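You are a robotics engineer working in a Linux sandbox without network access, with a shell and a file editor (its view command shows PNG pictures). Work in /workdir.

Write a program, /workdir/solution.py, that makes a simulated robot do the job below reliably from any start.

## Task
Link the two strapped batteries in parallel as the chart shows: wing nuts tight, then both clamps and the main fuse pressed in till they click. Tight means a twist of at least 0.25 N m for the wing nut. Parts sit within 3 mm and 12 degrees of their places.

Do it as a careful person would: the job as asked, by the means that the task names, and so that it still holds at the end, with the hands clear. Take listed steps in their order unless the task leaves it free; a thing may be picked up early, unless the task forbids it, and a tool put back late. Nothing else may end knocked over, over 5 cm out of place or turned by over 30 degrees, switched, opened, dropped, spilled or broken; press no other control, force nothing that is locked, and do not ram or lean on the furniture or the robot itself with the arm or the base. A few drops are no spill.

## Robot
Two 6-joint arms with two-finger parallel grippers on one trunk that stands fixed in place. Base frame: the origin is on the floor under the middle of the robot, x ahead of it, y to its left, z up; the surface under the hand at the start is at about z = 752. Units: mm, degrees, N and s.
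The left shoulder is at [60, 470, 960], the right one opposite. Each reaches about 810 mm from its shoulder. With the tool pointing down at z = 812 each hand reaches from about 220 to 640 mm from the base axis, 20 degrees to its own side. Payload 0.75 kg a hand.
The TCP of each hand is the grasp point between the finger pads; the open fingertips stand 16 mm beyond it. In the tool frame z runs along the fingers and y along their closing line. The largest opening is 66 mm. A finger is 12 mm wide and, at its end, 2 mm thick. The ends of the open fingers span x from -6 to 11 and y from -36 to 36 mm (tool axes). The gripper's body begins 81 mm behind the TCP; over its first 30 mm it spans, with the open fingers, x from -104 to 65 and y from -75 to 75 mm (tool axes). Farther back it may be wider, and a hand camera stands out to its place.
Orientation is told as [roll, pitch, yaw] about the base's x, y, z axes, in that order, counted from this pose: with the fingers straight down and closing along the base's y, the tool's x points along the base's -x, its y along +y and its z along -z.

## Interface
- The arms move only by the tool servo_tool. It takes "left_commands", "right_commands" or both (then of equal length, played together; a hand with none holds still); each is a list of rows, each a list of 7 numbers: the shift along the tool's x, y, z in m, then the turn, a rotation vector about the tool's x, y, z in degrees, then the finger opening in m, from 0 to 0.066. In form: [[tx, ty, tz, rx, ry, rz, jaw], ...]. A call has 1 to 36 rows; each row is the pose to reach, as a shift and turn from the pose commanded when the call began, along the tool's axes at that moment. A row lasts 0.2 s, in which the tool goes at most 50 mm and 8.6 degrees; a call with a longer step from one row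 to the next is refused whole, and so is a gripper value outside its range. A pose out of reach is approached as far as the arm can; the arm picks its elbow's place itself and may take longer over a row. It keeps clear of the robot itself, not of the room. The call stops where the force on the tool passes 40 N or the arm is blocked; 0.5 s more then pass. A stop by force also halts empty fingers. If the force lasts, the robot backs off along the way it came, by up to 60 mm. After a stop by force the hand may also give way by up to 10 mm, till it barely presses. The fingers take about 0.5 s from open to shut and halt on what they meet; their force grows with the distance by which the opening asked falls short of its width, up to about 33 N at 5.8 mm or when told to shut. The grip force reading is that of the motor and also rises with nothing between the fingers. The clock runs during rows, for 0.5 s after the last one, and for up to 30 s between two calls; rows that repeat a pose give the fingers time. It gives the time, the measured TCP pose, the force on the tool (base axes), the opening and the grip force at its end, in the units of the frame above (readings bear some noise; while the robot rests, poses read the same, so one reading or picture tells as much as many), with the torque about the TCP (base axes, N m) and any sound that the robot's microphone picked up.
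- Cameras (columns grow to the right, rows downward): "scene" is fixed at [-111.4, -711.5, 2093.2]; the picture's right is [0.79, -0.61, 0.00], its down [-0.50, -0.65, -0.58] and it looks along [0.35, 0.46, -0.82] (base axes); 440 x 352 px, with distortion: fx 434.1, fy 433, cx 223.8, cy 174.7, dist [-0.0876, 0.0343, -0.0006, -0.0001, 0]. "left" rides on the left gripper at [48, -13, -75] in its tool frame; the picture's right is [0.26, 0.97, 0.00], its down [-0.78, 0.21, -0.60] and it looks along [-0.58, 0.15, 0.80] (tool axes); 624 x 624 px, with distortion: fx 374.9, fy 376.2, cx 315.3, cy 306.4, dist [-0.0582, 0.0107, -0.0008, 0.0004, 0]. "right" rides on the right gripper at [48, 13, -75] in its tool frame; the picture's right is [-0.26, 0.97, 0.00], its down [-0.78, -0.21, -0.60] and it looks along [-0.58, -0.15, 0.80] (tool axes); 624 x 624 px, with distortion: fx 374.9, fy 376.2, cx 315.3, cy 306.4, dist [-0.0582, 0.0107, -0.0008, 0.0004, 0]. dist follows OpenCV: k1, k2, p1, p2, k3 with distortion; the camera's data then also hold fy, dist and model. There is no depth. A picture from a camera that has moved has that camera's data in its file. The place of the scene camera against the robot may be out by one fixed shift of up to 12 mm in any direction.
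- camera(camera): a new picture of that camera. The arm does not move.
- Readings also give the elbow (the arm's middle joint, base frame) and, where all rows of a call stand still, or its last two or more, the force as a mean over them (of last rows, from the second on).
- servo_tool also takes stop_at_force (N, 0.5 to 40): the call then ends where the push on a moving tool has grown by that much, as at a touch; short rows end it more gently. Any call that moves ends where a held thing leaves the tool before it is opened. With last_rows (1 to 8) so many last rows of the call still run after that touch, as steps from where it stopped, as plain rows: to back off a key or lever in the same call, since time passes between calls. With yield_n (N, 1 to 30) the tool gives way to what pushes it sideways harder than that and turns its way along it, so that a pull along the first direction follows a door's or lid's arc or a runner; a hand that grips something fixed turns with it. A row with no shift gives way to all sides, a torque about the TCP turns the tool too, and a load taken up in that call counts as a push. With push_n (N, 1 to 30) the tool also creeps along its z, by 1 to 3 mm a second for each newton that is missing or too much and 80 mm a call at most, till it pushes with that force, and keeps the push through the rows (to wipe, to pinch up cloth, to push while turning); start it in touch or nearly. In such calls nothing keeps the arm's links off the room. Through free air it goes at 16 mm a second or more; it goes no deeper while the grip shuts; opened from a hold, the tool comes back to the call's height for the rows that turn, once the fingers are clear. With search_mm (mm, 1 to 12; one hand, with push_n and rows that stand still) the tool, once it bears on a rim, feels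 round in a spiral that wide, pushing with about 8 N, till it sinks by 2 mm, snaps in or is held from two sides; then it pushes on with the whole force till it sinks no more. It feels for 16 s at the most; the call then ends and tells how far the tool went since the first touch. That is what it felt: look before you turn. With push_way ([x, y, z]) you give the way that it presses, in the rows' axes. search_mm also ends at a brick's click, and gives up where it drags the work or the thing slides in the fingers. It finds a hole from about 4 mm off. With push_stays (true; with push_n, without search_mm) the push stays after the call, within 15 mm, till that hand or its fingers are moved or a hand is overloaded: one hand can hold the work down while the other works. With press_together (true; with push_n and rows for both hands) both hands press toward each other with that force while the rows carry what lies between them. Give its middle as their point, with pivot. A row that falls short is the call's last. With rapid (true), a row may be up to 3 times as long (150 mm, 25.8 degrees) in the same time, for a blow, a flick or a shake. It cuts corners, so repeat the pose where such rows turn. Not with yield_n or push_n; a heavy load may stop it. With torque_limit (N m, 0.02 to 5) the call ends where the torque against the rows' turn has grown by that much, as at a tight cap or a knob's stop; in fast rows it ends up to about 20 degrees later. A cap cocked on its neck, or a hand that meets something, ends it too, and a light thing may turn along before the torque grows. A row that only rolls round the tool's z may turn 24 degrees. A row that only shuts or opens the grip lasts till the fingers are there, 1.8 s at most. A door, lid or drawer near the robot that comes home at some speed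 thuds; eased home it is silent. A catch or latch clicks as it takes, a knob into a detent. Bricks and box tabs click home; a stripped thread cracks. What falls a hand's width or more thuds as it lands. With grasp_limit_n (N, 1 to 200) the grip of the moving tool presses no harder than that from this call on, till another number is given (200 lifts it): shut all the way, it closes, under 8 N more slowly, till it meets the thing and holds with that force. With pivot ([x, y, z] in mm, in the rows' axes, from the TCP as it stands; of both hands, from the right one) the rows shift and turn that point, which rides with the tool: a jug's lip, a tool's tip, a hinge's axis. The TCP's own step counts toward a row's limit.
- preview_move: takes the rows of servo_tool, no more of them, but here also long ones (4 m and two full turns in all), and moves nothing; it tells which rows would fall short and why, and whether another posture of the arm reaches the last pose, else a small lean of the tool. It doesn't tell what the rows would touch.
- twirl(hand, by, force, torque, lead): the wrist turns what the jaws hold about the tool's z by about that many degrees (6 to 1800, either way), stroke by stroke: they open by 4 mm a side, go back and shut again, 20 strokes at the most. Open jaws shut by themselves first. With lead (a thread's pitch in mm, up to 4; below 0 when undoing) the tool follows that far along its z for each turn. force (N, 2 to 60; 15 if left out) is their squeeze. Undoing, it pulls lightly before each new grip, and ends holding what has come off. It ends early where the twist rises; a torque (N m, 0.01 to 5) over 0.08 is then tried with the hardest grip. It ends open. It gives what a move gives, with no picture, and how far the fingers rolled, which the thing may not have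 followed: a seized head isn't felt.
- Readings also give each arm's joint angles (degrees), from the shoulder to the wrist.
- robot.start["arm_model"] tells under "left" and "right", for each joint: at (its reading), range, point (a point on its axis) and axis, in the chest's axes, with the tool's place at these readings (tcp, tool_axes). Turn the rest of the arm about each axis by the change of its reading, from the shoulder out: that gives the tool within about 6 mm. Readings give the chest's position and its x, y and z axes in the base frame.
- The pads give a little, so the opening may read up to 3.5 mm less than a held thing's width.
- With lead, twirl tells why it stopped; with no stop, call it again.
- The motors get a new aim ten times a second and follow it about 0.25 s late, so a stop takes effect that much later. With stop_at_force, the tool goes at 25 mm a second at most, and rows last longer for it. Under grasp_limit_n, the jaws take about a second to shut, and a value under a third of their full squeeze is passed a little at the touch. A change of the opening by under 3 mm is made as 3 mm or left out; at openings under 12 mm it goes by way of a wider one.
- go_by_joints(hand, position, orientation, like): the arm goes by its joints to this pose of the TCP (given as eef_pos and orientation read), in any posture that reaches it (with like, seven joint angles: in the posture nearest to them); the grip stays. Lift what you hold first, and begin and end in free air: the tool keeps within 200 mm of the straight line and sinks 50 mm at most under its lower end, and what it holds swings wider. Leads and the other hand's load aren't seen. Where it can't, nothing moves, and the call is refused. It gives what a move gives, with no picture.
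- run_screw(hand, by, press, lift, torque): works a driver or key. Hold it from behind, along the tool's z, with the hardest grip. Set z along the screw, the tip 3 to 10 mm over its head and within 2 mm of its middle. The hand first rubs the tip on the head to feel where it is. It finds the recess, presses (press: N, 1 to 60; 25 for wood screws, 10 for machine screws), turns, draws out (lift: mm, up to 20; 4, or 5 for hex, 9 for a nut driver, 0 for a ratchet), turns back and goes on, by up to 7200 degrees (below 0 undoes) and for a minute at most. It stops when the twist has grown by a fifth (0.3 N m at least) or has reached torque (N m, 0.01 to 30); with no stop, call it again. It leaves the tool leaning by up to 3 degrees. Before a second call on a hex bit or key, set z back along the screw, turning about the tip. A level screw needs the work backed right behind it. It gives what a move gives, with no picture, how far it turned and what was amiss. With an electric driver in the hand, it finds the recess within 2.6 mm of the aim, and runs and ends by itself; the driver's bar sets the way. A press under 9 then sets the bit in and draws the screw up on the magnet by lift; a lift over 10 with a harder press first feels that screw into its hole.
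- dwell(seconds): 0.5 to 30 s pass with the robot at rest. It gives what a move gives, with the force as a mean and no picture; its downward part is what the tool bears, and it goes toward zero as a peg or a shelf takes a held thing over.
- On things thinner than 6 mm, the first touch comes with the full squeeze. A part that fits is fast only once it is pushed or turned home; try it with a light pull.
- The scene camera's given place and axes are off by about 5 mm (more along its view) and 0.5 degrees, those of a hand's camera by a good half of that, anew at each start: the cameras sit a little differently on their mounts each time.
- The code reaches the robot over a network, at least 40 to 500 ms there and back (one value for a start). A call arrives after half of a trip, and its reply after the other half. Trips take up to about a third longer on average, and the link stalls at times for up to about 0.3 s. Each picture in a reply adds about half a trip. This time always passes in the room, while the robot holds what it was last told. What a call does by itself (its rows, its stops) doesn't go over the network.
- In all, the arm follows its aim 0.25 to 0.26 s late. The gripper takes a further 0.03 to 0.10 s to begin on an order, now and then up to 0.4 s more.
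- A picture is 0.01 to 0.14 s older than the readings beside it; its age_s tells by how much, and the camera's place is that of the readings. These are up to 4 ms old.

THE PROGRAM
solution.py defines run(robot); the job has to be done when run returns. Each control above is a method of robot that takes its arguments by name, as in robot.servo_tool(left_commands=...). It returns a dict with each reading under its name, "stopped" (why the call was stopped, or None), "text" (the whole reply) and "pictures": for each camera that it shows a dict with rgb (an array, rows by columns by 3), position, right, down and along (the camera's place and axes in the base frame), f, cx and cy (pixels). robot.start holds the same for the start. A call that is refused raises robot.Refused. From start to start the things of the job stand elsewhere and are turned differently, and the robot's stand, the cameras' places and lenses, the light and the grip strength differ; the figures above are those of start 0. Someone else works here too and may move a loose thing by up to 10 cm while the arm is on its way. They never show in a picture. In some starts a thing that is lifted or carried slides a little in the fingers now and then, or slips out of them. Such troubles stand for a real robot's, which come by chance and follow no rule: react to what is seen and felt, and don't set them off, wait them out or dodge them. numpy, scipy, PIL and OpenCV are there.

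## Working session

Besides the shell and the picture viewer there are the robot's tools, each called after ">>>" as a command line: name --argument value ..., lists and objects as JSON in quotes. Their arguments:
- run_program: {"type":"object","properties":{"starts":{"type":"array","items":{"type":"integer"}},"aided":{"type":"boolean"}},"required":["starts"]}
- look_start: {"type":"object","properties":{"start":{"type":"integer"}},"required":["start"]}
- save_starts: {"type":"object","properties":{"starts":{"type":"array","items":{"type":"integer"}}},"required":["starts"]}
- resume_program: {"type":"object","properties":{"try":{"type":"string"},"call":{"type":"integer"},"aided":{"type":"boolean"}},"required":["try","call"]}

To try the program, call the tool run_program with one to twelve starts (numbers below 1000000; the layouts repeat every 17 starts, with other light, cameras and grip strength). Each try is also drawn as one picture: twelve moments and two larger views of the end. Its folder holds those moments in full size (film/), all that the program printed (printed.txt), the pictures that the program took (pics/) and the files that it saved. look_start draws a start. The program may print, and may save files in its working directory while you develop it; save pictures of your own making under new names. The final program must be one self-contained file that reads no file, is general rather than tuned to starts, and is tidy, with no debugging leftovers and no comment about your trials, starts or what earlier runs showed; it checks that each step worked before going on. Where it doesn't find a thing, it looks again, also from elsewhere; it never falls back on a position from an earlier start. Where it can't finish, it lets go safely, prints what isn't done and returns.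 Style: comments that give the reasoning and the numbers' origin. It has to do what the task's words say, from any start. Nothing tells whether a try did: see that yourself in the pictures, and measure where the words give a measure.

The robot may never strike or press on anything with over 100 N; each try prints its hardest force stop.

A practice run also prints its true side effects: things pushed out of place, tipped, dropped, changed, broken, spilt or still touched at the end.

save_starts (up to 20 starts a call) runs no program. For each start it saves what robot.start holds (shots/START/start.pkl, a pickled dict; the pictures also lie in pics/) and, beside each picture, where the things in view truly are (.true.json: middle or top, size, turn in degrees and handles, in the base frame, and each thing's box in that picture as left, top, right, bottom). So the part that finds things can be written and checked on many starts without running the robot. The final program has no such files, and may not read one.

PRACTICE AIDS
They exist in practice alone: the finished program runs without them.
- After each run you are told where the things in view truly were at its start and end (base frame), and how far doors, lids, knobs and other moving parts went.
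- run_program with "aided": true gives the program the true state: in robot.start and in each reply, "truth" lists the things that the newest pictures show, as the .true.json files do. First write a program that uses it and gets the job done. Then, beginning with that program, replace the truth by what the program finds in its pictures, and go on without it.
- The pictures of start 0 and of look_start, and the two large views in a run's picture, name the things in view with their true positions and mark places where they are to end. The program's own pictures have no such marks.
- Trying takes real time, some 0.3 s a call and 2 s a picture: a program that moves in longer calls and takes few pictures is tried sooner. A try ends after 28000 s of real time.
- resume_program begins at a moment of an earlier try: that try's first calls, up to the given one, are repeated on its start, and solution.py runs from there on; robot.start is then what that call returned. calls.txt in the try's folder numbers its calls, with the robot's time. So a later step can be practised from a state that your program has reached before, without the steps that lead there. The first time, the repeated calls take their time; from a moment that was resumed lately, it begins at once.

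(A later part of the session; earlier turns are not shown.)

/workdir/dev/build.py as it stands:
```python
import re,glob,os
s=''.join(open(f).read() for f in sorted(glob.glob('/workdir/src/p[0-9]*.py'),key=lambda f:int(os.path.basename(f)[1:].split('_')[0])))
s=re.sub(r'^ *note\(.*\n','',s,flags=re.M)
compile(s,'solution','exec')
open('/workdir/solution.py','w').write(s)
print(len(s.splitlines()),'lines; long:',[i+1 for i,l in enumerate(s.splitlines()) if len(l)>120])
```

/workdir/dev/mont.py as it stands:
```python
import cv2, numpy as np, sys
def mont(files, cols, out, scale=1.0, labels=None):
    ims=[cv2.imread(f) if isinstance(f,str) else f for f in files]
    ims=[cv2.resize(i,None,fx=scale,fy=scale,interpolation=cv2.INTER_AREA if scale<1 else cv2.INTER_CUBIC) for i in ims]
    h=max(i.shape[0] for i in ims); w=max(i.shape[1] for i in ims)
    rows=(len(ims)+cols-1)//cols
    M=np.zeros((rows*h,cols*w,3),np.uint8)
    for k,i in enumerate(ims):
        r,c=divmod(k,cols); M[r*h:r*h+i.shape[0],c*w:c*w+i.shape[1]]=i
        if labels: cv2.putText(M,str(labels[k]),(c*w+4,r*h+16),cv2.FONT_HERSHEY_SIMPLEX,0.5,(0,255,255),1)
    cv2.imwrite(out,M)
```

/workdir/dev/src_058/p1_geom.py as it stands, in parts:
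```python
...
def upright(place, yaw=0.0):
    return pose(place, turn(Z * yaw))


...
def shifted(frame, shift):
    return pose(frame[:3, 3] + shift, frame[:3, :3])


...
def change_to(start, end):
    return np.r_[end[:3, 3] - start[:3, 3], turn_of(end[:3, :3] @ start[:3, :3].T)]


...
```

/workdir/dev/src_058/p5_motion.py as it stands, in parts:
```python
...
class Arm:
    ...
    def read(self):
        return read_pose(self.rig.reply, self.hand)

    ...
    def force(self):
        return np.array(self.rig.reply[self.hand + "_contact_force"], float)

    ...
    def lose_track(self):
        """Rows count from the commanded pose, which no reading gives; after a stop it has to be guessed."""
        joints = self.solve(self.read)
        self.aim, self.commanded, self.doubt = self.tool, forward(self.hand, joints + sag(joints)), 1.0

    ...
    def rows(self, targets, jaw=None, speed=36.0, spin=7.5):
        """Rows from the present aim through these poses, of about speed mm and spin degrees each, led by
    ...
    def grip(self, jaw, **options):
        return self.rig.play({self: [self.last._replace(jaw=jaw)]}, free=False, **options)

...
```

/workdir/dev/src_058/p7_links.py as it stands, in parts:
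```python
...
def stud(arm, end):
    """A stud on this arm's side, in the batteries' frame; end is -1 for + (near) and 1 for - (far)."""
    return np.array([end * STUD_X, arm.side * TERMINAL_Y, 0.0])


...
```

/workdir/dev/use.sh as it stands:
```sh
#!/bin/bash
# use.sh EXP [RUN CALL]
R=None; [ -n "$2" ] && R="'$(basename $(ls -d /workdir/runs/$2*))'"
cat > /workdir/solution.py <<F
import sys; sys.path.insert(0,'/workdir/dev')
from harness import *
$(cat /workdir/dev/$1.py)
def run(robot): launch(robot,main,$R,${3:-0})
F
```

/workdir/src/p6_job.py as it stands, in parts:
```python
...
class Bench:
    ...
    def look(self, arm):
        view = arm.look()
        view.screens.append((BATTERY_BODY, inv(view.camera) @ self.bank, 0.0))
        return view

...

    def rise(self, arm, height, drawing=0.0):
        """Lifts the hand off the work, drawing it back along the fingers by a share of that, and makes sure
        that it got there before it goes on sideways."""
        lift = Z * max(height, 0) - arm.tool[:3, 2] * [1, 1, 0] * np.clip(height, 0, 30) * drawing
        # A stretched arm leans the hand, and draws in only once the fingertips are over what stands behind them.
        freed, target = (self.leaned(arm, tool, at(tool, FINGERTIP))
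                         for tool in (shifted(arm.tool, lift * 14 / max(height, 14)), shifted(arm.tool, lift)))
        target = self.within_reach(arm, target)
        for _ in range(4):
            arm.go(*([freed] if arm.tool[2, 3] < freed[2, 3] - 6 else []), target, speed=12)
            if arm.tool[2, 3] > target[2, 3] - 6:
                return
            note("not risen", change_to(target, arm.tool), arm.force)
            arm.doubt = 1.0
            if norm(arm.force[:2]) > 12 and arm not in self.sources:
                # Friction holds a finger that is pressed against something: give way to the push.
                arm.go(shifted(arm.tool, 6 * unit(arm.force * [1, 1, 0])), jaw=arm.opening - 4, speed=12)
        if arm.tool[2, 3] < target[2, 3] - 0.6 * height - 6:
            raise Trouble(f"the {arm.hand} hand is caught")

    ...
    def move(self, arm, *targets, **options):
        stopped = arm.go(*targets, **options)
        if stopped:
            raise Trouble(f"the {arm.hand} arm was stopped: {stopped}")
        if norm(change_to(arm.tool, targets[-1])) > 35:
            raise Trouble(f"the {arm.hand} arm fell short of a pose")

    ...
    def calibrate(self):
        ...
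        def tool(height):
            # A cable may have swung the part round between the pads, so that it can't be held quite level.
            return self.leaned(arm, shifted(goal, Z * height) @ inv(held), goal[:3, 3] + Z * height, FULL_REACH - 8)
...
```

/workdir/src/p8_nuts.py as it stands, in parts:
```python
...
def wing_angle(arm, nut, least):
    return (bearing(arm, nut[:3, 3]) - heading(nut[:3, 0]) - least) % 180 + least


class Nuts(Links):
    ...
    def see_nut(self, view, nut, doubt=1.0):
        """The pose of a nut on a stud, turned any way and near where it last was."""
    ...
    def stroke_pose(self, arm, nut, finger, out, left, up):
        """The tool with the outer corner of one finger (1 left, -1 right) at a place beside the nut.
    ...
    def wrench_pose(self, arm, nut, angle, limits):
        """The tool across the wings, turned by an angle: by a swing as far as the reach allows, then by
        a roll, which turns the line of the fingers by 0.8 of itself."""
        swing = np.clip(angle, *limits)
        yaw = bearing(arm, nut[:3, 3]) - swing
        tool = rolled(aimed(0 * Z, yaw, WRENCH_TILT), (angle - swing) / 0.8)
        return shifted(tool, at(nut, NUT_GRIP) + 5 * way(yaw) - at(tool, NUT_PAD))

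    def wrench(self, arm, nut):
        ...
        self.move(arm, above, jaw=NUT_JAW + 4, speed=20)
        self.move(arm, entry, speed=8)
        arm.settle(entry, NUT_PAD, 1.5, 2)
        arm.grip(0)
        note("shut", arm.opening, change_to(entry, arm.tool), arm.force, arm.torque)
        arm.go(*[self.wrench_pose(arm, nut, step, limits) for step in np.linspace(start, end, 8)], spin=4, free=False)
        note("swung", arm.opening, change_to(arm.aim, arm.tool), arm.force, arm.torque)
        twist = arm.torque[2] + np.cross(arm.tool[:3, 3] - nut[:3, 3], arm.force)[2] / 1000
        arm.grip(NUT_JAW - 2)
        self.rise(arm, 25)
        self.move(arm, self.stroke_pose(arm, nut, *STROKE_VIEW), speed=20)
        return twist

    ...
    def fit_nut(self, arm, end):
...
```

```bash
cd /workdir && python - <<'F'
import sys,glob,cv2,numpy as np; sys.path.insert(0,'dev')
from mont import mont
F=sorted(glob.glob('runs/07[23]_start241/pics/*right.png'))
ims=[cv2.rotate((255*(cv2.imread(f)/255.)**.6).astype(np.uint8),cv2.ROTATE_180)[250:560,110:470] for f in F]
mont(ims,2,'view/a.png',1.8,[f[5:] for f in F])
F
grep -n "def clear" -A26 src/p9_*.py; grep -n "def let_go" -A16 src/p6_*.py; sed -n 95,208p src/p5_*.py
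```

```text
152:    def clear(self):
153-        """Frees both hands and takes them out of the way."""
154-        for arm in (self.left, self.right):
155-            for free in (self.put_back, self.park, self.unwind):
156-                try:
157-                    if arm in self.sources or norm(change_to(arm.tool, self.park_pose(arm))) > 40:
158-                        free(arm)
159-                except Trouble as trouble:
160-                    print(f"The {arm.hand} hand is not clear yet: {trouble}.")
161-
162-    def stand_back(self):
163-        """Leaves the hands 200 mm over the work and beside it, with their cameras on it."""
164-        for arm, yaw in ((self.left, -45), (self.right, 25)):
165-            self.travel(arm, self.within_reach(arm, aimed(at(self.bank, (-150, 240 * arm.side, 200)), yaw, 5)), 66)
166-
167-    def steps(self):
168-        left, right = self.left, self.right
169-        return [("finding the batteries", self.calibrate),
170-                ("the red link", self.fit_link, right, left, RED, -1),
171-                ("the black link", self.fit_link, left, right, DARK, 1),
172-                ("the nut on the right - stud", self.fit_nut, right, 1),
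173-                ("the nut on the right + stud", self.fit_nut, right, -1),
174-                ("the nut on the left - stud", self.fit_nut, left, 1),
175-                ("the nut on the left + stud", self.fit_nut, left, -1),
176-                ("the red clamp", self.fit_clamp, right, RED, -1),
177-                ("laying out the fuse", self.pass_fuse),
178-                ("the black clamp", self.fit_clamp, left, DARK, 1),
507:    def let_go(self, arm, extra=14.0, height=45.0, drawing=0.4):
508-        """Opens the fingers and rises."""
509-        arm.grip(min(arm.opening + extra, 66))
510-        self.sources.pop(arm, None)
511-        self.rise(arm, height, drawing)
512-
513-    def put_back(self, arm):
514-        """Lays what a hand still holds where it was taken from, and frees the hand."""
515-        if arm in self.sources and arm.opening > 5:
516-            source = self.sources[arm]
517-            if norm(change_to(arm.tool, source)) > 40:
518-                self.rise(arm, 25)
519-                self.travel(arm, self.within_reach(arm, shifted(source, Z * 25)), speed=20)
520-            arm.go(shifted(source, Z), speed=8, free=False)
521-            arm.ease()
522-        self.let_go(arm, drawing=0)
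523-
        length = max(len(rows) for rows in paths.values())
        paths = {arm: rows + rows[-1:] * (length - len(rows)) for arm, rows in paths.items()}
        before = {arm: arm.solve(arm.read) for arm in paths}
        for first in range(0, length, 36):
            parts = {arm: rows[first:first + 36] for arm, rows in paths.items()}
            commands = {arm.hand + "_commands": [arm.numbers(row) for row in rows] for arm, rows in parts.items()}
            stopped = self.call("servo_tool", **commands, **options)["stopped"]
            lost = [arm for arm in paths if stopped or f"{arm.hand} hand out of reach" in self.reply["text"]]
            for arm, rows in parts.items():
                arm.aim, arm.commanded, arm.jaw = rows[-1]
            if lost:
                break
        for arm, rows in paths.items():
            if arm in lost:
                arm.lose_track()
            elif free and arm.force[2] < 7:             # friction alone reads up to 5 N upward
                arm.keep_track(before[arm], rows[:first + 36])
        return stopped


class Arm:
    """One arm. Poses are true ones (calibrated), apart from read and commanded, which are the motors'."""

    def __init__(self, rig, hand):
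        self.rig, self.hand, self.side = rig, hand, SIDE[hand]
        self.jaw, self.balance = min(self.opening, 66.0), None
        self.lose_track()
        self.commanded[:3, :3] = DOWN           # the arms begin with the fingers told to point straight down

    @property
    def read(self):
        return read_pose(self.rig.reply, self.hand)

    @property
    def joints(self):
        return np.delete(np.array(self.rig.reply[self.hand + "_joint angles"], float), 2)

    @property
    def opening(self):
        return self.rig.reply[self.hand + "_gripper_width"]

    @property
    def force(self):
        return np.array(self.rig.reply[self.hand + "_contact_force"], float)

    @property
    def torque(self):
        return np.array(self.rig.reply[self.hand + "_ft_torque"], float)

    @property
    def tool(self):
        return self.rig.calibration.true_tool(self.hand, self.read, self.joints)

    @property
    def last(self):
        return Row(self.aim, self.commanded, self.jaw)

    def solve(self, tool):
        return backward(self.hand, tool, self.joints)

    def look(self):
        # The soft arm swings on after a move, and a picture is older than the pose that comes with it.
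        self.rig.call("dwell", seconds=0.5)
        reply = self.rig.robot.camera(camera=self.hand)
        self.rig.listen(reply)
        picture = reply["pictures"][self.hand]
        if self.balance is None:                # the first look is at the table
            self.balance = white_balance(picture["rgb"])
        picture = dict(picture, rgb=np.clip(np.rint(picture["rgb"] * self.balance), 0, 255).astype(np.uint8))
        return View(picture, self.rig.calibration, self.hand, self.joints, self.opening)

    def numbers(self, row):
        step = inv(self.commanded) @ row.command
        return [float(v) for v in (*step[:3, 3] / 1000, *turn_of(step[:3, :3]), np.clip(row.jaw, 0, 66) / 1000)]

    def rest(self, command, like):
        """Where the joints would come to rest under a command, if they had no friction."""
        joints = backward(self.hand, command, like)
        return joints - sag(joints)

    def lose_track(self):
        """Rows count from the commanded pose, which no reading gives; after a stop it has to be guessed."""
        joints = self.solve(self.read)
        self.aim, self.commanded, self.doubt = self.tool, forward(self.hand, joints + sag(joints)), 1.0

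    def keep_track(self, joints, rows):
        """Corrects the guess of the commanded pose by how far the joints ended from where they should."""
        for row in rows:
            rest = self.rest(row.command, joints)
            band = dead_band(rest - joints)
            joints = np.clip(joints, rest - band, rest + band)
        miss = np.clip(joints - backward(self.hand, self.read, joints), -3 * self.doubt, 3 * self.doubt)
        command = backward(self.hand, self.commanded, joints)
        self.commanded = (forward(self.hand, command - self.doubt * miss) @ inv(forward(self.hand, command))
                          @ self.commanded)
        self.doubt = max(0.4, 0.75 * self.doubt)

    def rows(self, targets, jaw=None, speed=36.0, spin=7.5):
        """Rows from the present aim through these poses, of about speed mm and spin degrees each, led by
        the joints' sag and friction."""
        rows, last = [], self.last
        jaw = last.jaw if jaw is None else jaw
        joints = self.solve(self.read)
        lead = np.clip((self.rest(last.command, joints) - joints) / DEAD_BAND, -1, 1)
        for target in targets:
            for aim in interpolated(last.aim, target, speed, spin):
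                step = backward(self.hand, self.rig.calibration.read_tool(self.hand, aim, joints), joints) - joints
                # A step of under 0.1 degrees is lost in the scatter of the friction: the lead changes gradually.
                joints, lead = joints + step, np.clip(lead + step / 0.05, -1, 1)
                command = forward(self.hand, joints + sag(joints) + lead * dead_band(step))
                rows += [Row(aim, part, jaw) for part in interpolated(last.command, command, 49.0, 8.4)]
                last = rows[-1]
        return rows
```

View /workdir/view/a.png

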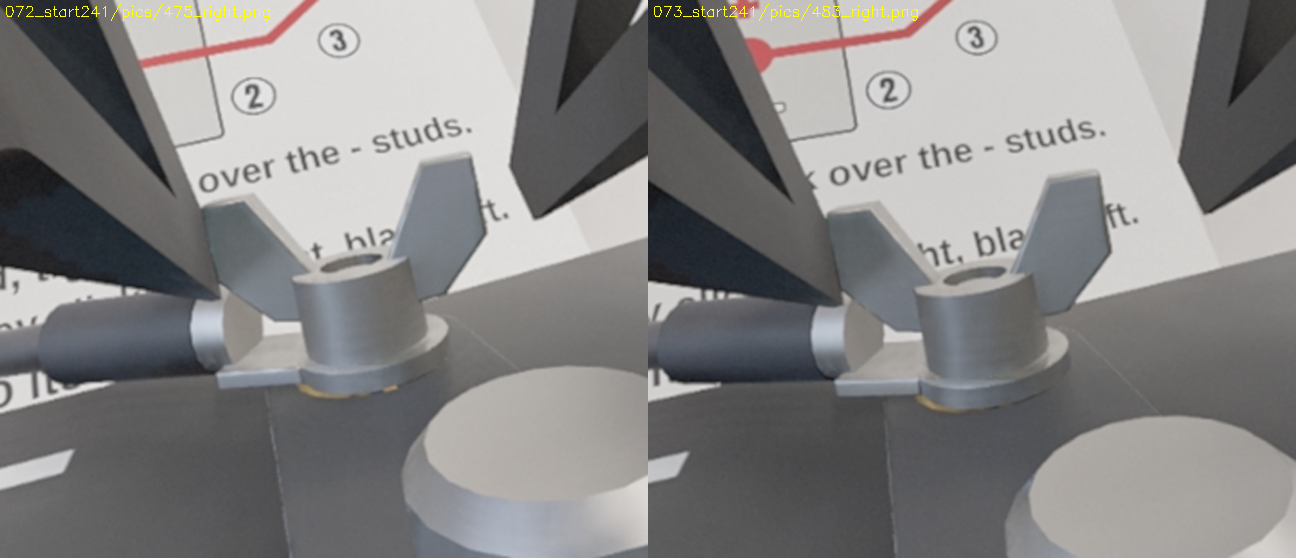

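```bash
cd /workdir; cat > solution.py <<'F'
import numpy as np
def show(tag, r):
    print(tag, {k[6:]: (np.round(v, 1).tolist()) for k, v in r.items() if k in ('right_eef_pos','right_orientation','right_contact_force','right_gripper_width')}, r.get('stopped'))
def run(robot):
    show('start', robot.start)
    for k in range(5):
        r = robot.servo_tool(right_commands=[[0, 0, -0.003, 0, 0, 0, 0.046], [0, 0, -0.006, 0, 0, 0, 0.046]]); show('back', r)
        if r.get('stopped'): break
    robot.camera(camera='right')
F
```

```text
(no output)
```

>>> resume_program --try "070_start241" --call 423

```text
start 241: the program ran to its end; ended at 614 s after 6 calls; force stops 1, the hardest at 42 N; side effects: twin red nut1 is still touched; twin black lug1 is still touched; picture: runs/074_start241/film.png
truly, at the start (base frame, mm): red ring lug middle [303.0, -359.0, 746.0], turned -119.0 degrees; red ring lug middle [299.0, -522.0, 746.0], turned 116.0 degrees; black ring lug middle [354.0, 440.0, 746.0], turned -64.0 degrees; black ring lug middle [349.0, 277.0, 746.0], turned 60.0 degrees; wing nut middle [435.0, -404.0, 751.0], turned -18.0 degrees; wing nut middle [482.0, -343.0, 751.0], turned 18.0 degrees; red push-on clamp middle [674.0, -619.0, 752.0], turned -176.0 degrees; wing nut middle [402.0, 182.0, 751.0], turned -1.0 degrees; wing nut middle [317.0, 214.0, 751.0], turned 18.0 degrees; black push-on clamp middle [648.0, 418.0, 752.0], turned 3.0 degrees; main fuse middle [608.0, 357.0, 759.0], turned 4.0 degrees; red link middle [275.0, -440.0, 745.0]
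truly, at the end (base frame, mm): red ring lug middle [326.0, 2.0, 929.0], turned -118.0 degrees; red ring lug middle [325.0, -161.0, 929.0], turned 117.0 degrees; black ring lug middle [614.0, -162.0, 929.0], turned 62.0 degrees; wing nut middle [435.0, -404.0, 751.0], turned -18.0 degrees; wing nut middle [605.0, -180.0, 937.0], turned -109.0 degrees; red push-on clamp middle [674.0, -619.0, 752.0], turned -176.0 degrees; wing nut middle [402.0, 182.0, 751.0], turned -1.0 degrees; wing nut middle [317.0, 214.0, 751.0], turned 18.0 degrees; black push-on clamp middle [648.0, 418.0, 752.0], turned 3.0 degrees; main fuse middle [608.0, 357.0, 759.0], turned 4.0 degrees; black link middle [640.0, -81.0, 927.0]; battery chart middle [839.0, -80.0, 1003.0], turned -90.0 degrees; red link middle [300.0, -80.0, 924.0]; red feed middle [543.0, -506.0, 745.0]; black feed middle [543.0, 318.0, 745.0]; fuse rest middle [608.0, 355.0, 746.0], turned 4.0 degrees
start {'eef_pos': [604.9, -208.4, 940.2], 'orientation': [7.7, -50.6, -13.0], 'contact_force': [-17.4, -10.0, 7.2], 'gripper_width': 44.0} None
back {'eef_pos': [604.5, -208.8, 940.3], 'orientation': [7.8, -50.6, -13.3], 'contact_force': [-6.9, -4.4, 3.4], 'gripper_width': 44.4} None
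back {'eef_pos': [604.2, -209.5, 940.5], 'orientation': [8.2, -50.6, -13.7], 'contact_force': [9.5, 2.9, -0.8], 'gripper_width': 45.8} None
back {'eef_pos': [603.6, -210.7, 940.8], 'orientation': [8.3, -50.7, -13.7], 'contact_force': [22.0, 10.4, -5.5], 'gripper_width': 46.9} None
back {'eef_pos': [603.2, -211.5, 941.2], 'orientation': [8.5, -50.7, -13.9], 'contact_force': [33.3, 16.2, -9.2], 'gripper_width': 47.7} None
back {'eef_pos': [603.8, -211.0, 940.7], 'orientation': [8.9, -50.9, -14.0], 'contact_force': [8.7, 5.8, -5.3], 'gripper_width': 47.3} stopped in row 2 (right hand): the force on the tool passed its limit at 42 N (the readings are from after the stop); the commanded pose is now the measured one
```

```bash
cd /workdir && cat > solution.py <<'F'
import numpy as np
from scipy.spatial.transform import Rotation as R
def show(tag, r):
    print(tag, {k[6:]: (np.round(v, 1).tolist()) for k, v in r.items() if k in ('right_eef_pos','right_orientation','right_contact_force','right_gripper_width','right_ft_torque')}, (r.get('stopped') or '')[:70])
def run(robot):
    r=robot.start; show('start', r)
    def up(r): return (R.from_euler('xyz', r['right_orientation'], degrees=True).as_matrix() @ np.diag([-1,1,-1.]))[2]
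    for k in range(3):
        u=up(r)
        r = robot.servo_tool(right_commands=[[0,0,0,*map(float,u*a),0.046] for a in (4,8)], pivot=[3.5,0,5]); show('swing back', r)
    robot.camera(camera='right')
    for k in range(4):
        u=up(r)
        r = robot.servo_tool(right_commands=[[*map(float,u*a),0,0,0,0.046] for a in (0.006,0.012)]); show('up', r)
        if r.get('stopped'): break
    robot.camera(camera='right')
F
grep -n "WING_TOP\|BARREL" src/p3_*.py | head; sed -n '/^def lug_shape/,/^def /p;/^def nut_shape/,/^def /p' src/p3_*.py
```

```text
69:HUB_RADIUS, HUB_HEIGHT, WING_TIP, WING_TOP, WING_HALF = 8.5, 11.2, 18.9, 22.9, 1.9
70:NUT_MIDDLE = Z * WING_TOP / 2
77:    wing = ((5.3, HUB_HEIGHT), (12.0, WING_TOP), (WING_TIP, WING_TOP), (18.65, 11.55), (7.0, 1.3))
154:                           pose(Z * WING_TOP, turn(X * 180)), pose(Z * 6.4, turn(Y * 49)))]
def lug_shape(kind):
    start, end = (np.array([x, 0, SLEEVE_AXIS]) for x in SLEEVE_X)
    shape = Shape(2.0).rim(Z * LUG_PLATE, Z, 10.6, ANY, ANY, arc=(42, 318))
    shape.rim(Z * LUG_PLATE, Z, 4.65, ANY, ANY, wall=-1, step=1.5)
    shape.mark(rectangle(9, 19, -6.8, 6.8, LUG_PLATE), ANY, [0, 2])
    shape.cone(start - 5.3 * X, start, 6.0, 6.0, ANY).cone(start, end, SLEEVE_RADIUS, SLEEVE_RADIUS, kind)
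    return shape.rim(start, -X, SLEEVE_RADIUS, kind, kind, step=1.5).rim(end, X, SLEEVE_RADIUS, kind, HIDDEN, step=1.5)


# A wing nut: under its hole, with x along the wings.
HUB_RADIUS, HUB_HEIGHT, WING_TIP, WING_TOP, WING_HALF = 8.5, 11.2, 18.9, 22.9, 1.9
NUT_MIDDLE = Z * WING_TOP / 2


def nut_shape():
def nut_shape():
    top = Z * HUB_HEIGHT
    shape = Shape(1.5).cone(0 * Z, top, HUB_RADIUS, HUB_RADIUS, ANY).rim(top, Z, HUB_RADIUS, ANY, ANY)
    shape.rim(top, Z, 4.43, DARK, DARK, wall=-1, step=1.0).rim(0 * Z, -Z, HUB_RADIUS, ANY, HIDDEN)
    wing = ((5.3, HUB_HEIGHT), (12.0, WING_TOP), (WING_TIP, WING_TOP), (18.65, 11.55), (7.0, 1.3))
    for end in (1, -1):
        shape.block([(end * x, y, z) for x, z in wing for y in (-WING_HALF, WING_HALF)], ANY, ANY,
                    keep=lambda points: (points[:, 2] > HUB_HEIGHT + 0.4) | (abs(points[:, 0]) > HUB_RADIUS))
    return shape


# A push-on clamp: under its cap, with x toward the cable.
CAP_RADIUS, CAP_HEIGHT = 15.4, 24.0


def clamp_shape(kind):
```

>>> resume_program --try "070_start241" --call 423

```text
start 241: the program ran to its end; ended at 617 s after 9 calls; force stops 0; side effects: none; picture: runs/075_start241/film.png
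truly, at the start (base frame, mm): red ring lug middle [303.0, -359.0, 746.0], turned -119.0 degrees; red ring lug middle [299.0, -522.0, 746.0], turned 116.0 degrees; black ring lug middle [354.0, 440.0, 746.0], turned -64.0 degrees; black ring lug middle [349.0, 277.0, 746.0], turned 60.0 degrees; wing nut middle [435.0, -404.0, 751.0], turned -18.0 degrees; wing nut middle [482.0, -343.0, 751.0], turned 18.0 degrees; red push-on clamp middle [674.0, -619.0, 752.0], turned -176.0 degrees; wing nut middle [402.0, 182.0, 751.0], turned -1.0 degrees; wing nut middle [317.0, 214.0, 751.0], turned 18.0 degrees; black push-on clamp middle [648.0, 418.0, 752.0], turned 3.0 degrees; main fuse middle [608.0, 357.0, 759.0], turned 4.0 degrees; red link middle [275.0, -440.0, 745.0]
truly, at the end (base frame, mm): red ring lug middle [326.0, 2.0, 929.0], turned -118.0 degrees; red ring lug middle [325.0, -161.0, 929.0], turned 117.0 degrees; black ring lug middle [614.0, 1.0, 929.0], turned -62.0 degrees; black ring lug middle [614.0, -162.0, 929.0], turned 61.0 degrees; wing nut middle [435.0, -404.0, 751.0], turned -18.0 degrees; wing nut middle [605.0, -180.0, 937.0], turned -110.0 degrees; red push-on clamp middle [674.0, -619.0, 752.0], turned -176.0 degrees; wing nut middle [402.0, 182.0, 751.0], turned -1.0 degrees; wing nut middle [317.0, 214.0, 751.0], turned 18.0 degrees; black push-on clamp middle [648.0, 418.0, 752.0], turned 3.0 degrees; main fuse middle [608.0, 357.0, 759.0], turned 4.0 degrees; black link middle [640.0, -81.0, 927.0]; battery chart middle [839.0, -80.0, 1003.0], turned -90.0 degrees; red link middle [300.0, -80.0, 924.0]; red feed middle [543.0, -506.0, 745.0]; black feed middle [543.0, 318.0, 745.0]
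start {'eef_pos': [604.9, -208.4, 940.2], 'orientation': [7.7, -50.6, -13.0], 'contact_force': [-17.4, -10.0, 7.2], 'ft_torque': [-0.2, 0.1, 0.5], 'gripper_width': 44.0} 
swing back {'eef_pos': [609.7, -210.0, 942.4], 'orientation': [9.5, -50.9, -7.3], 'contact_force': [-9.8, -5.7, 7.2], 'ft_torque': [0.0, 0.3, 0.0], 'gripper_width': 44.4} 
swing back {'eef_pos': [614.5, -211.0, 944.9], 'orientation': [9.4, -51.8, 1.1], 'contact_force': [-0.5, -1.0, 5.2], 'ft_torque': [-0.2, 0.2, -0.0], 'gripper_width': 45.1} 
swing back {'eef_pos': [611.2, -205.7, 941.2], 'orientation': [10.1, -51.3, 8.9], 'contact_force': [1.6, 2.3, 0.3], 'ft_torque': [-0.0, 0.1, -0.0], 'gripper_width': 45.8} 
up {'eef_pos': [606.9, -206.7, 936.2], 'orientation': [9.5, -49.3, 9.6], 'contact_force': [-0.5, -0.1, -3.2], 'ft_torque': [0.1, -0.1, -0.0], 'gripper_width': 45.8} 
up {'eef_pos': [606.9, -207.2, 947.6], 'orientation': [9.5, -49.3, 9.4], 'contact_force': [-0.9, 0.5, -2.8], 'ft_torque': [0.0, -0.0, -0.0], 'gripper_width': 45.8} 
up {'eef_pos': [607.0, -207.2, 959.2], 'orientation': [9.5, -49.3, 9.4], 'contact_force': [-0.5, -0.6, -3.0], 'ft_torque': [0.1, -0.1, -0.0], 'gripper_width': 45.8} 
up {'eef_pos': [606.6, -207.0, 972.3], 'orientation': [9.5, -49.3, 9.6], 'contact_force': [-0.7, -0.4, -2.9], 'ft_torque': [0.1, -0.0, 0.0], 'gripper_width': 45.8}
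```

```bash
cd /workdir && cp -r src dev/src_070 && cat dev/ed.py | head -20; cat dev/all.py; python - <<'F'
import glob
def sub(pat,old,new):
    f=glob.glob(f'/workdir/src/{pat}*.py')[0];s=open(f).read();assert s.count(old)==1,(old,s.count(old));open(f,'w').write(s.replace(old,new))
sub('p6','''    def rise(self, arm, height, drawing=0.0):
        """Lifts the hand off the work, drawing it back along the fingers by a share of that, and makes sure
        that it got there before it goes on sideways."""
''','''    def rise(self, arm, height, drawing=0.0, escape=None):
        """Lifts the hand off the work, drawing it back along the fingers by a share of that, and makes sure
        that it got there before it goes on sideways. A hand that is stuck first goes to the pose of escape."""
''')
sub('p6','''            arm.doubt = 1.0
            if norm(arm.force[:2]) > 12 and arm not in self.sources:
''','''            arm.doubt = 1.0
            if escape is not None and arm.tool[2, 3] < freed[2, 3] - 8:
                arm.go(escape, spin=4, free=False)
                return self.rise(arm, height, drawing)
            if norm(arm.force[:2]) > 12 and arm not in self.sources:
''')
sub('p8','''        arm.grip(NUT_JAW - 2)
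        self.rise(arm, 25)
''','''        arm.grip(NUT_JAW - 2)
        # The swing can wedge a fingertip between a wing and the lug's barrel. Only swinging back frees it.
        self.rise(arm, 25, escape=shifted(entry, Z * 3))
''')
F
cat > dev/t90.py <<'F'
def main(job,r):
    job.calibrate()
F
cat dev/lib.py | head -20; bash dev/use.sh t90
```

```text
import glob
def _p(f): return glob.glob('/workdir/src/'+f+'*')[0]
def sub(f,a,b,n=1):
    p=_p(f);s=open(p).read();assert s.count(a)>=1,(f,a[:80]);open(p,'w').write(s.replace(a,b) if n==0 else s.replace(a,b,n))
def cut(f,a,b,new):
    p=_p(f);s=open(p).read();i=s.index(a);j=s.index(b,i) if b else len(s);open(p,'w').write(s[:i]+new+s[j:])
def main(job,r):
    undone=[step[0] for step in dropwhile(lambda step: job.attempt(*step), job.steps())]
    print("Not done: " + "; ".join(undone) + "." if undone else "All done.")
import sys,pickle,glob,json,os
sys.path.insert(0,'/workdir/dev')
for _f in sorted(glob.glob('/workdir/src/p[0-9]*.py'),key=lambda f:int(os.path.basename(f)[1:].split('_')[0])): exec(compile(open(_f).read(),_f,'exec'))
from mont import mont
np.set_printoptions(linewidth=200,suppress=True,precision=2)
CAM=dict(f=374.9,fy=376.2,cx=315.3,cy=306.4,dist=[-0.0582,0.0107,-0.0008,0.0004,0])
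def mkpic(bgr): return Picture({**CAM,'rgb':bgr[...,::-1]})
def draw(pic,items,centre=None,half=80,scale=3,gamma=.75):
    im=(255*(pic.rgb[...,::-1]/255.)**gamma).astype(np.uint8)
    if centre is None: c=np.array([312,312]);half=312
    else: c=np.round(centre).astype(int)
    o=c-half;M=np.array([[scale,0,-o[0]*scale],[0,scale,-o[1]*scale]],float);n=int(2*half*scale)
    im=cv2.warpAffine(im,M,(n,n),flags=cv2.INTER_CUBIC if scale>1 else cv2.INTER_AREA)
    for sh,fr in items:
        _,_,px,nm,kd=pic.outline(sh,fr)
        if not len(px): continue
        off,w=pic.edges(px,nm,kd,2)
        for p,a,b in zip(px,off,w): cv2.circle(im,tuple(np.round((p-o)*scale*16).astype(int)),16 if scale>1.5 else 8,(0,255,0) if abs(a)<1 and b>.2 else (255,0,255),-1,cv2.LINE_AA,4)
    return cv2.rotate(im,cv2.ROTATE_180)
def fit_geometry(build,g0,views,prior,reaches=(8,5,3,2,2),gs=None,verbose=True):
```

>>> run_program --starts '[241]' --aided true

```text
start 241: the program ran to its end; ended at 68 s after 51 calls; force stops 0; side effects: none; picture: runs/076_start241/film.png
truly, at the start (base frame, mm): red ring lug middle [303.0, -359.0, 746.0], turned -119.0 degrees; red ring lug middle [299.0, -522.0, 746.0], turned 116.0 degrees; black ring lug middle [354.0, 440.0, 746.0], turned -64.0 degrees; black ring lug middle [349.0, 277.0, 746.0], turned 60.0 degrees; wing nut middle [435.0, -404.0, 751.0], turned -18.0 degrees; wing nut middle [482.0, -343.0, 751.0], turned 18.0 degrees; red push-on clamp middle [674.0, -619.0, 752.0], turned -176.0 degrees; wing nut middle [402.0, 182.0, 751.0], turned -1.0 degrees; wing nut middle [317.0, 214.0, 751.0], turned 18.0 degrees; black push-on clamp middle [648.0, 418.0, 752.0], turned 3.0 degrees; main fuse middle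 [608.0, 357.0, 759.0], turned 4.0 degrees; red link middle [275.0, -440.0, 745.0]
truly, at the end (base frame, mm): red ring lug middle [303.0, -359.0, 746.0], turned -119.0 degrees; red ring lug middle [299.0, -522.0, 746.0], turned 116.0 degrees; black ring lug middle [354.0, 440.0, 746.0], turned -64.0 degrees; black ring lug middle [349.0, 277.0, 746.0], turned 60.0 degrees; wing nut middle [435.0, -404.0, 751.0], turned -18.0 degrees; wing nut middle [482.0, -343.0, 751.0], turned 18.0 degrees; red push-on clamp middle [674.0, -619.0, 752.0], turned -176.0 degrees; wing nut middle [317.0, 214.0, 751.0], turned 18.0 degrees; black push-on clamp middle [648.0, 418.0, 752.0], turned 3.0 degrees; main fuse middle [608.0, 357.0, 759.0], turned 4.0 degrees; red link middle [275.0, -440.0, 745.0]; black link middle [377.0, 358.0, 745.0]; red feed middle [543.0, -506.0, 745.0]; black feed middle [543.0, 318.0, 745.0]; fuse rest middle [608.0, 355.0, 746.0], turned 4.0 degrees
```

```bash
cd /workdir; cat > dev/t91.py <<'F'
def main(job,r):
    job.rig.reply=r.start;arm=job.right;arm.jaw=36;arm.lose_track();job.left.lose_track();job.retry=True
    R=Job.rise
    def rise(s,a,h,drawing=0.0,escape=None):
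        z=a.tool[2,3];n=r.n;R(s,a,h,drawing,escape);print('RISE',round(h),escape is not None,'calls',r.n-n,'rose',round(a.tool[2,3]-z,1),a.force)
    Job.rise=rise
    job.rise(arm,20)
    job.threaded.add((arm,1))
    job.fit_nut(arm,1)
F
bash dev/use.sh t91 076 51; cat dev/o.sh
```

```text
#!/bin/bash
R=$(ls -d /workdir/runs/${1}*|tail -1); echo $R; cut -c1-${2:-230} $R/out.txt | awk '{$1=$1};1' | grep -v '^File\|^\^\|^~' | head -${3:-70}
```

>>> resume_program --try "070_start241" --call 415 --aided true

```text
start 241: the program ran to its end; ended at 635 s after 29 calls; force stops 0; side effects: none; picture: runs/077_start241/film.png
truly, at the start (base frame, mm): red ring lug middle [303.0, -359.0, 746.0], turned -119.0 degrees; red ring lug middle [299.0, -522.0, 746.0], turned 116.0 degrees; black ring lug middle [354.0, 440.0, 746.0], turned -64.0 degrees; black ring lug middle [349.0, 277.0, 746.0], turned 60.0 degrees; wing nut middle [435.0, -404.0, 751.0], turned -18.0 degrees; wing nut middle [482.0, -343.0, 751.0], turned 18.0 degrees; red push-on clamp middle [674.0, -619.0, 752.0], turned -176.0 degrees; wing nut middle [402.0, 182.0, 751.0], turned -1.0 degrees; wing nut middle [317.0, 214.0, 751.0], turned 18.0 degrees; black push-on clamp middle [648.0, 418.0, 752.0], turned 3.0 degrees; main fuse middle [608.0, 357.0, 759.0], turned 4.0 degrees; red link middle [275.0, -440.0, 745.0]
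truly, at the end (base frame, mm): red ring lug middle [326.0, 2.0, 929.0], turned -118.0 degrees; black ring lug middle [614.0, 1.0, 929.0], turned -62.0 degrees; black ring lug middle [614.0, -162.0, 929.0], turned 62.0 degrees; wing nut middle [435.0, -404.0, 751.0], turned -18.0 degrees; red push-on clamp middle [674.0, -619.0, 752.0], turned -176.0 degrees; wing nut middle [402.0, 182.0, 751.0], turned -1.0 degrees; wing nut middle [317.0, 214.0, 751.0], turned 18.0 degrees; black push-on clamp middle [648.0, 418.0, 752.0], turned 3.0 degrees; main fuse middle [608.0, 357.0, 759.0], turned 4.0 degrees; red feed middle [543.0, -506.0, 745.0]; black feed middle [543.0, 318.0, 745.0]; fuse rest middle [608.0, 355.0, 746.0], turned 4.0 degrees
```

```bash
cd /workdir && cut -c1-220 runs/077*/out.txt | grep -v "\] \. " | tail -40
```

```text
[52 t598] RISE 20 False calls 1 rose 17.5 [ 0.2  0.3 -3.1]
[55 t601] near 0.47 28 [-0.55  0.03 -1.15]
[55 t601] nut on 0.71 135.75 2.84 118.95 (119, 937.0, 0)
[58 t604] nut 0.73 132 [ 1.8   0.07 -1.12] h 0.58 a 116.34 true (119, 937.0, 0)
[59 t606] RISE -4 False calls 1 rose 0.0 [ 5.6  2.1 -0.7]
[61 t607]   < servo_tool stopped in row 6 (right hand): the force on the tool changed by as much as was asked; the commanded pose now lies on the row's line, as far along as the tool got
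[63 t611] poke poke 1.58 0 117.96
[63 t611] wrench [-27, 27] a 117.96 from -2.04 to 27.96
[64 t613] not risen [-1.04 -1.96 -6.16 -0.3   0.16 -0.44] [-0.3 -0.8 -1.9]
[65 t614] RISE 34 False calls 2 rose 32.9 [-0.7  0.  -2. ]
[69 t618] shut 31.7 [-0.59 -0.   -0.97  1.1  -1.99 -0.13] [-0.3 -0.7  1.2] [0.11 0.15 0.36]
[70 t622] swung 35.4 [-3.21  1.23 -1.27 -0.86  0.1   1.23] [-7.4 -6.5  1.6] [0.32 0.05 1.14]
[72 t624] RISE 25 True calls 1 rose 20.8 [-0.3 -1.  -2.5]
[75 t627] gain 16.01 1.18
[76 t629] RISE 15 False calls 1 rose 14.2 [ 0.1  1.4 -3. ]
[79 t632] near 0.47 30 [-0.27  0.27 -1.65]
[79 t632] nut on 0.74 132.89 3.09 135.38 (136, 937.0, 0)
[80 t635] real 49
```

```bash
cd /workdir && cat > dev/t92.py <<'F'
def main(job,r):
    job.rig.reply=r.start;arm=job.right;arm.jaw=46;arm.lose_track();job.left.lose_track()
    nut=upright(at(job.bank,stud(arm,1)+Z*2.8),-93)
    angle=wing_angle(arm,nut,39);start=angle-120;lim=[-27,27]
    entry,end=(job.wrench_pose(arm,nut,s,lim) for s in (start,start+30))
    print('angle',angle,'to end',change_to(arm.tool,end))
    arm.aim,arm.commanded,_=arm.rows([end],46)[-1]
    G=Arm.go
    def go(s,*a,**k):
        x=G(s,*a,**k);print('go',k,s.tool[:3,3],s.force,x);return x
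    Arm.go=go
    job.rise(arm,25,escape=shifted(entry,Z*3))
    job.move(arm, job.stroke_pose(arm, nut, *STROKE_VIEW), speed=20)
    job.see_nut(job.look(arm), upright(nut[:3,3],-110))
F
bash dev/use.sh t92 076 51
```

```text
(no output)
```

>>> resume_program --try "070_start241" --call 423 --aided true

```text
start 241: the program ran to its end; ended at 616 s after 6 calls; force stops 0; side effects: none; picture: runs/078_start241/film.png
truly, at the start (base frame, mm): red ring lug middle [303.0, -359.0, 746.0], turned -119.0 degrees; red ring lug middle [299.0, -522.0, 746.0], turned 116.0 degrees; black ring lug middle [354.0, 440.0, 746.0], turned -64.0 degrees; black ring lug middle [349.0, 277.0, 746.0], turned 60.0 degrees; wing nut middle [435.0, -404.0, 751.0], turned -18.0 degrees; wing nut middle [482.0, -343.0, 751.0], turned 18.0 degrees; red push-on clamp middle [674.0, -619.0, 752.0], turned -176.0 degrees; wing nut middle [402.0, 182.0, 751.0], turned -1.0 degrees; wing nut middle [317.0, 214.0, 751.0], turned 18.0 degrees; black push-on clamp middle [648.0, 418.0, 752.0], turned 3.0 degrees; main fuse middle [608.0, 357.0, 759.0], turned 4.0 degrees; red link middle [275.0, -440.0, 745.0]
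truly, at the end (base frame, mm): red ring lug middle [326.0, 2.0, 929.0], turned -118.0 degrees; red ring lug middle [325.0, -161.0, 929.0], turned 117.0 degrees; black ring lug middle [614.0, 1.0, 929.0], turned -62.0 degrees; black ring lug middle [614.0, -162.0, 929.0], turned 61.0 degrees; wing nut middle [435.0, -404.0, 751.0], turned -18.0 degrees; wing nut middle [605.0, -180.0, 937.0], turned -109.0 degrees; red push-on clamp middle [674.0, -619.0, 752.0], turned -176.0 degrees; wing nut middle [402.0, 182.0, 751.0], turned -1.0 degrees; wing nut middle [317.0, 214.0, 751.0], turned 18.0 degrees; black push-on clamp middle [648.0, 418.0, 752.0], turned 3.0 degrees; main fuse middle [608.0, 357.0, 759.0], turned 4.0 degrees; black link middle [640.0, -81.0, 927.0]; battery chart middle [839.0, -80.0, 1003.0], turned -90.0 degrees; red link middle [300.0, -80.0, 924.0]; red feed middle [543.0, -506.0, 745.0]; black feed middle [543.0, 318.0, 745.0]
```

```bash
cd /workdir && cut -c1-220 runs/078*/out.txt | tail -30
```

```text
[51 t609] angle 120.42519591377153 to end [ 2.01  2.62  4.9   1.93 -0.48 -0.06]
[52 t610] go {'speed': 12} [ 605.01 -189.71  948.55] [ 6.   1.6 -9.1] None
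[52 t610] not risen [  0.03  -1.27 -22.89  -1.95   1.68   0.93] [ 6.   1.6 -9.1]
[53 t612] go {'spin': 4, 'free': False} [ 606.28 -179.75  960.41] [1.2 0.7 0.5] None
[54 t614] go {'speed': 12} [ 603.86 -173.03  988.71] [-0.6  0.3 -2.7] None
[55 t615] go {'speed': 20} [ 577.22 -202.83  974.35] [ 3.1  2.3 -1. ] None
[57 t616] real 12
```

```bash
cd /workdir; python dev/build.py && python dev/lint.py; cp solution.py dev/final_079.py; diff dev/final_070.py solution.py; sed -n 1,45p solution.py; grep -n -i -E "trial|\btry [0-9]|\btries\b.*show|start [0-9]|earlier run|practice|truth|debug|TODO|open\(|pickle|imwrite" solution.py; for s in 246 247; do ls runs/070_start$s/pics | grep left.png | sort -n | tail -32 | sed 's/_left.png//' | tr '\n' ' '; echo; done
```

```text
2446 lines; long: []
unused def run
undefined set()
1342c1342
<     def rise(self, arm, height, drawing=0.0):
---
>     def rise(self, arm, height, drawing=0.0, escape=None):
1344c1344
<         that it got there before it goes on sideways."""
---
>         that it got there before it goes on sideways. A hand that is stuck first goes to the pose of escape."""
1354a1355,1357
>             if escape is not None and arm.tool[2, 3] < freed[2, 3] - 8:
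>                 arm.go(escape, spin=4, free=False)
>                 return self.rise(arm, height, drawing)
2189c2192,2193
<         self.rise(arm, 25)
---
>         # The swing can wedge a fingertip between a wing and the lug's barrel. Only swinging back frees it.
>         self.rise(arm, 25, escape=shifted(entry, Z * 3))
"""Links two strapped batteries in parallel, in the order of the chart that stands behind them:

1. the red link over the + studs and the black link over the - studs,
2. a wing nut on each stud, tight,
3. the red clamp on the right + post and the black clamp on the left - post, till they click,
4. the main fuse into its holder, till it clicks.

The motors' readings are off by some degrees, so each hand camera is first calibrated on the fingers and
on the batteries. Every part is found by fitting its outline to the edges of a picture, measured again in
the hand, and lowered onto a seat that the same picture shows. Each step is checked by sight, twist or
sound, and is begun again from what is then found if it didn't work. Units: mm, degrees, N, N m.
"""
from collections import namedtuple
from copy import copy
from itertools import chain, dropwhile

import cv2
import numpy as np
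from scipy.spatial import ConvexHull
from scipy.spatial.transform import Rotation

# ------------------------------------------------------------------ poses
# A pose is a 4 x 4 matrix (mm). A small change of one is six numbers: a shift (mm) and a turn
# about its own origin (a rotation vector in degrees), both along the outer frame's axes.

X, Y, Z = np.eye(3)
HANDS = ("left", "right")
SIDE = {"left": 1.0, "right": -1.0}
DOWN = np.diag([-1.0, 1.0, -1.0])       # the tool's axes at orientation [0, 0, 0]
inv = np.linalg.inv
norm = np.linalg.norm


def unit(v):
    return v / np.maximum(norm(v, axis=-1, keepdims=True), 1e-9)


def turn(vector):
    return Rotation.from_rotvec(vector, degrees=True).as_matrix()


def turn_of(rotation):
    return Rotation.from_matrix(rotation).as_rotvec(degrees=True)


793 798 808 813 826 830 834 837 840 843 846 849 852 858 863 868 875 878 951 1002 1005 1008 1013 1017 1026 1029 1032 1038 1042 1050 1053 1067 
753 756 759 764 770 781 786 798 802 806 810 813 816 821 825 832 835 844 848 922 970 973 976 984 988 998 1001 1004 1009 1013 1020 1036 
```

```bash
cd /workdir && python - <<'F'
import tokenize
out=[]
for t in tokenize.generate_tokens(open('solution.py').readline):
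    if t.type==tokenize.COMMENT and not t.string.startswith('# ----'): out.append(t.string[2:])
print(len(out)); print(' | '.join(out))
F
```

```text
122
A pose is a 4 x 4 matrix (mm). A small change of one is six numbers: a shift (mm) and a turn | about its own origin (a rotation vector in degrees), both along the outer frame's axes. | the tool's axes at orientation [0, 0, 0] | Lengths and joint ranges from robot.start["arm_model"]; the joint that never moves is left out. | Things are found by laying a wire model over a picture and pulling its edges onto the picture's. | An edge's kind says how its inner side differs from its outer one. | brightness, redness, yellowness | A fitted pose; share is the part of the visible edge samples that found their edge, count their number. | (shape, its pose in the camera's frame, margin): in the way | Contrast as a share of the brightness there, so that shade and sunlight weigh alike. | Grain makes steps of about 2 %; from 8 % on an edge is beyond doubt. | Neighbouring samples err together: each counts for 0.7 px, and 80 of them at most. | Sizes were measured from calibrated close-up pictures of the parts. | The battery pair's frame: between the four studs, level with the washers' tops; the + end is at -x. | A ring lug: under the ring's middle, with x toward the cable. | A wing nut: under its hole, with x along the wings. | A push-on clamp: under its cap, with x toward the cable. | The fuse: its middle, with x along it. | The fuse holder: the middle of its box's top, with y along the fuse and the feed cable toward -x. | What the search needs to know of a part: its colour, points of it that show this colour, points | beside it that don't, its pose when it lies on the level z = 0, and the turn that leaves it alike. | The fingers read its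 width when they hold it, and open wider by the play to take it. | A nut that has fallen over lies on a stable face of its hull: on its hub's upper rim and its wings' tips, | on its hub's side with a wing up to 21 degrees down, on its head, or on the slanting edge of a wing. | A part on a cable doesn't always come to lie flat when it falls. | On the batteries' dark tops, a dark part is told by its bare metal or its white sign. | The motors read each joint with a fixed error (degrees at the wrist), and each hand camera sits a | few mm off its given place. A Kalman filter learns both, with the batteries' pose, from every | picture that shows the batteries or the fingers. | what fixed errors leave unexplained | x, y, z and yaw of the battery pair | The task puts the batteries' tray at about z = 752; their washers are 170 mm higher. | Before calibration the camera may lean by 4 degrees, which misjudges the washer's distance. | px per mm, roughly | The outline changes little within 100 mm, so each such tile shares one. | the ten likeliest, each with up to four different turns | The joints are springs with dry friction. Each comes to rest short of its command by its dead band | and sags under the weight beyond it; both were fitted to the readings of small free moves (degrees). | N m a degree, from pushes against fixed things | One row: the pose that is wanted (true), the pose that is commanded for it, and the opening. | how often something has been heard to snap in, and to come off | friction alone reads up to 5 N upward | the arms begin with the fingers told to point straight down | The soft arm swings on after a move, and a picture is older than the pose that comes with it. | the first look is at the table | A step of under 0.1 degrees is lost in the scatter of the friction: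 the lead changes gradually. | mm a degree | A hand that can't turn is stiffer than this, so each step goes only part of the way. | The corners of the gripper's body (tool frame): the rail, the block opposite the camera, the camera, | the fingers' roots and the wrist. The points halfway between them stand for its edges. | Boxes to keep the body off (batteries' frame): the table, the batteries, their ridge, the chart, the posts. | The robot keeps its gripper out of this box round the arm's own base (from the shoulder; from preview_move). | beyond it the robot's own solver trails the rows | A way to hold a part: the tool's pose in the part's frame, and how awkward it is for the arm. | limits of the strain | the middle of the pads' lower end | of the TCP over the washers | likewise, with a small part: just over the terminals, it won't bounce far if it slips | likewise, with a link that hangs 100 mm lower, or for a move that may sink by 50 | for a hand that holds something, the tool's pose where it took it | each arm's latest pictures of the table (True) and of the batteries (False) | for each hand, the batteries' pose as it last showed where the hand works | for each part that has snapped in, the count of pops till then | the studs, as (arm, end), whose nut is known to be on the thread | where the fuse was laid for the other hand | whether the present step has been begun before | A stretched arm leans the hand, and draws in only once the fingertips are over what stands behind them. | Friction holds a finger that is pressed against something: give way to the push. | The shortest turn might lead past the last joint's end, so the hand turns as the joints would. | A wrist that is nearly straight rolls wildly for a small turn, and may turn over. | Widely different turns of the hand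 tell the joints' errors apart. | the fuse has a rest | it has rolled up to something | Fingertips that already stand on the ground would only be twisted by a correction. | it has taken hold of something fixed | The spot has to leave the hand room, whichever way the part comes to lie. | A cable may have swung the part round between the pads, so that it can't be held quite level. | a cable may pull the soft arm aside | A link is stiff: its rings lie as far apart as the studs, and each lug points 28 degrees off the line | between them. No arm reaches both batteries' far studs, so each arm fits the ring on its own side. | the free ring comes down 30 mm beside its stud, short of the post | Close to the ring, which then levers little, but 4 mm clear of the neck: that is wider than | the barrel and would be pinched at a corner. | the link's other end | Its way keeps off the table's and the batteries' edges, over which it would be lost if it slipped. | A cable that was bent on the way shortens the link and turns the lug; or that lies on the stud. | it has dropped on by itself | The free end has swung out of reach: the link is laid anew. | Lifting the second ring may lever the first one off, so both are looked at. | Of a tipped ring the rim comes down first; over the near studs a fingertip does. | Across its reach the arm is so soft that a stuck ring needs a much wider lead. | A nut rests 11 mm over the washer on the stud's tip and seats 6.5 turns (8 mm) lower. From there its | twist grows by 0.024 N m a degree, so the 0.25 N m that are asked take 11 degrees. | Angles of the wings and of the hand count clockwise, the way that tightens, from the shoulder's direction. | the camera tells a nut's height within 3 mm | cocked farther, it may slide past the thread | the only kind that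 may be taken off a stud | the pads cover the wings' ends | half a turn and 26 degrees of play | as stroke_pose takes it | N m as read: the 0.25 that are asked, 0.12 for the wrist's friction, and a margin | Let go at a slant, a nut falls onto its base; it would topple from 44 degrees on. | The hand starts 15 degrees short of facing outward, to end as far beyond it. | A fork that has crept 5 mm off loses a wing under load. It is then set anew, where the nut is now. | They are only reached with the hand tilted far out, where it can't roll round the stud. There the | left finger pokes a wing outward and the right one sweeps the next across, a quarter turn each. | The least tilt from 45 degrees on with which the end of a poke is well in reach. | In a quick sideways move the soft first joint trails by this much. | The arm is stiff outward: a poke that meets a seated nut has to stop at the touch. | The swing can wedge a fingertip between a wing and the lug's barrel. Only swinging back frees it. | Down without having been turned, it has slid past the thread, and is lifted to be started anew. | it may be fast after all | in the holder's frame | N; the task gives up to 30 for push fits | A hand that is led straight down pushes outward as well, as its joints give. | the snap may come a little short of home | the short cable leaves toward its own side | The cable's pull swings the clamp between the pads, which takes some 12 degrees off the tilt. | the sleeve stands behind one finger | A finger that brushes the fuse on its way up would roll it out of the clips, so they open as wide as | the holder's top allows, and leave along their own line. | the latter two from a hopeless fit
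```

```bash
cd /workdir && python - <<'F'
import sys,glob,cv2,numpy as np; sys.path.insert(0,'dev')
from mont import mont
F=['runs/070_start246/pics/%d_left.png'%n for n in (863,875,878,951)]+['runs/070_start247/pics/%d_left.png'%n for n in (835,844,848,922)]
ims=[cv2.rotate((255*(cv2.imread(f)/255.)**.7).astype(np.uint8),cv2.ROTATE_180)[170:530,130:490] for f in F]
mont(ims,4,'view/a.png',1.0,[f[9:] for f in F])
F
```

```text
(no output)
```

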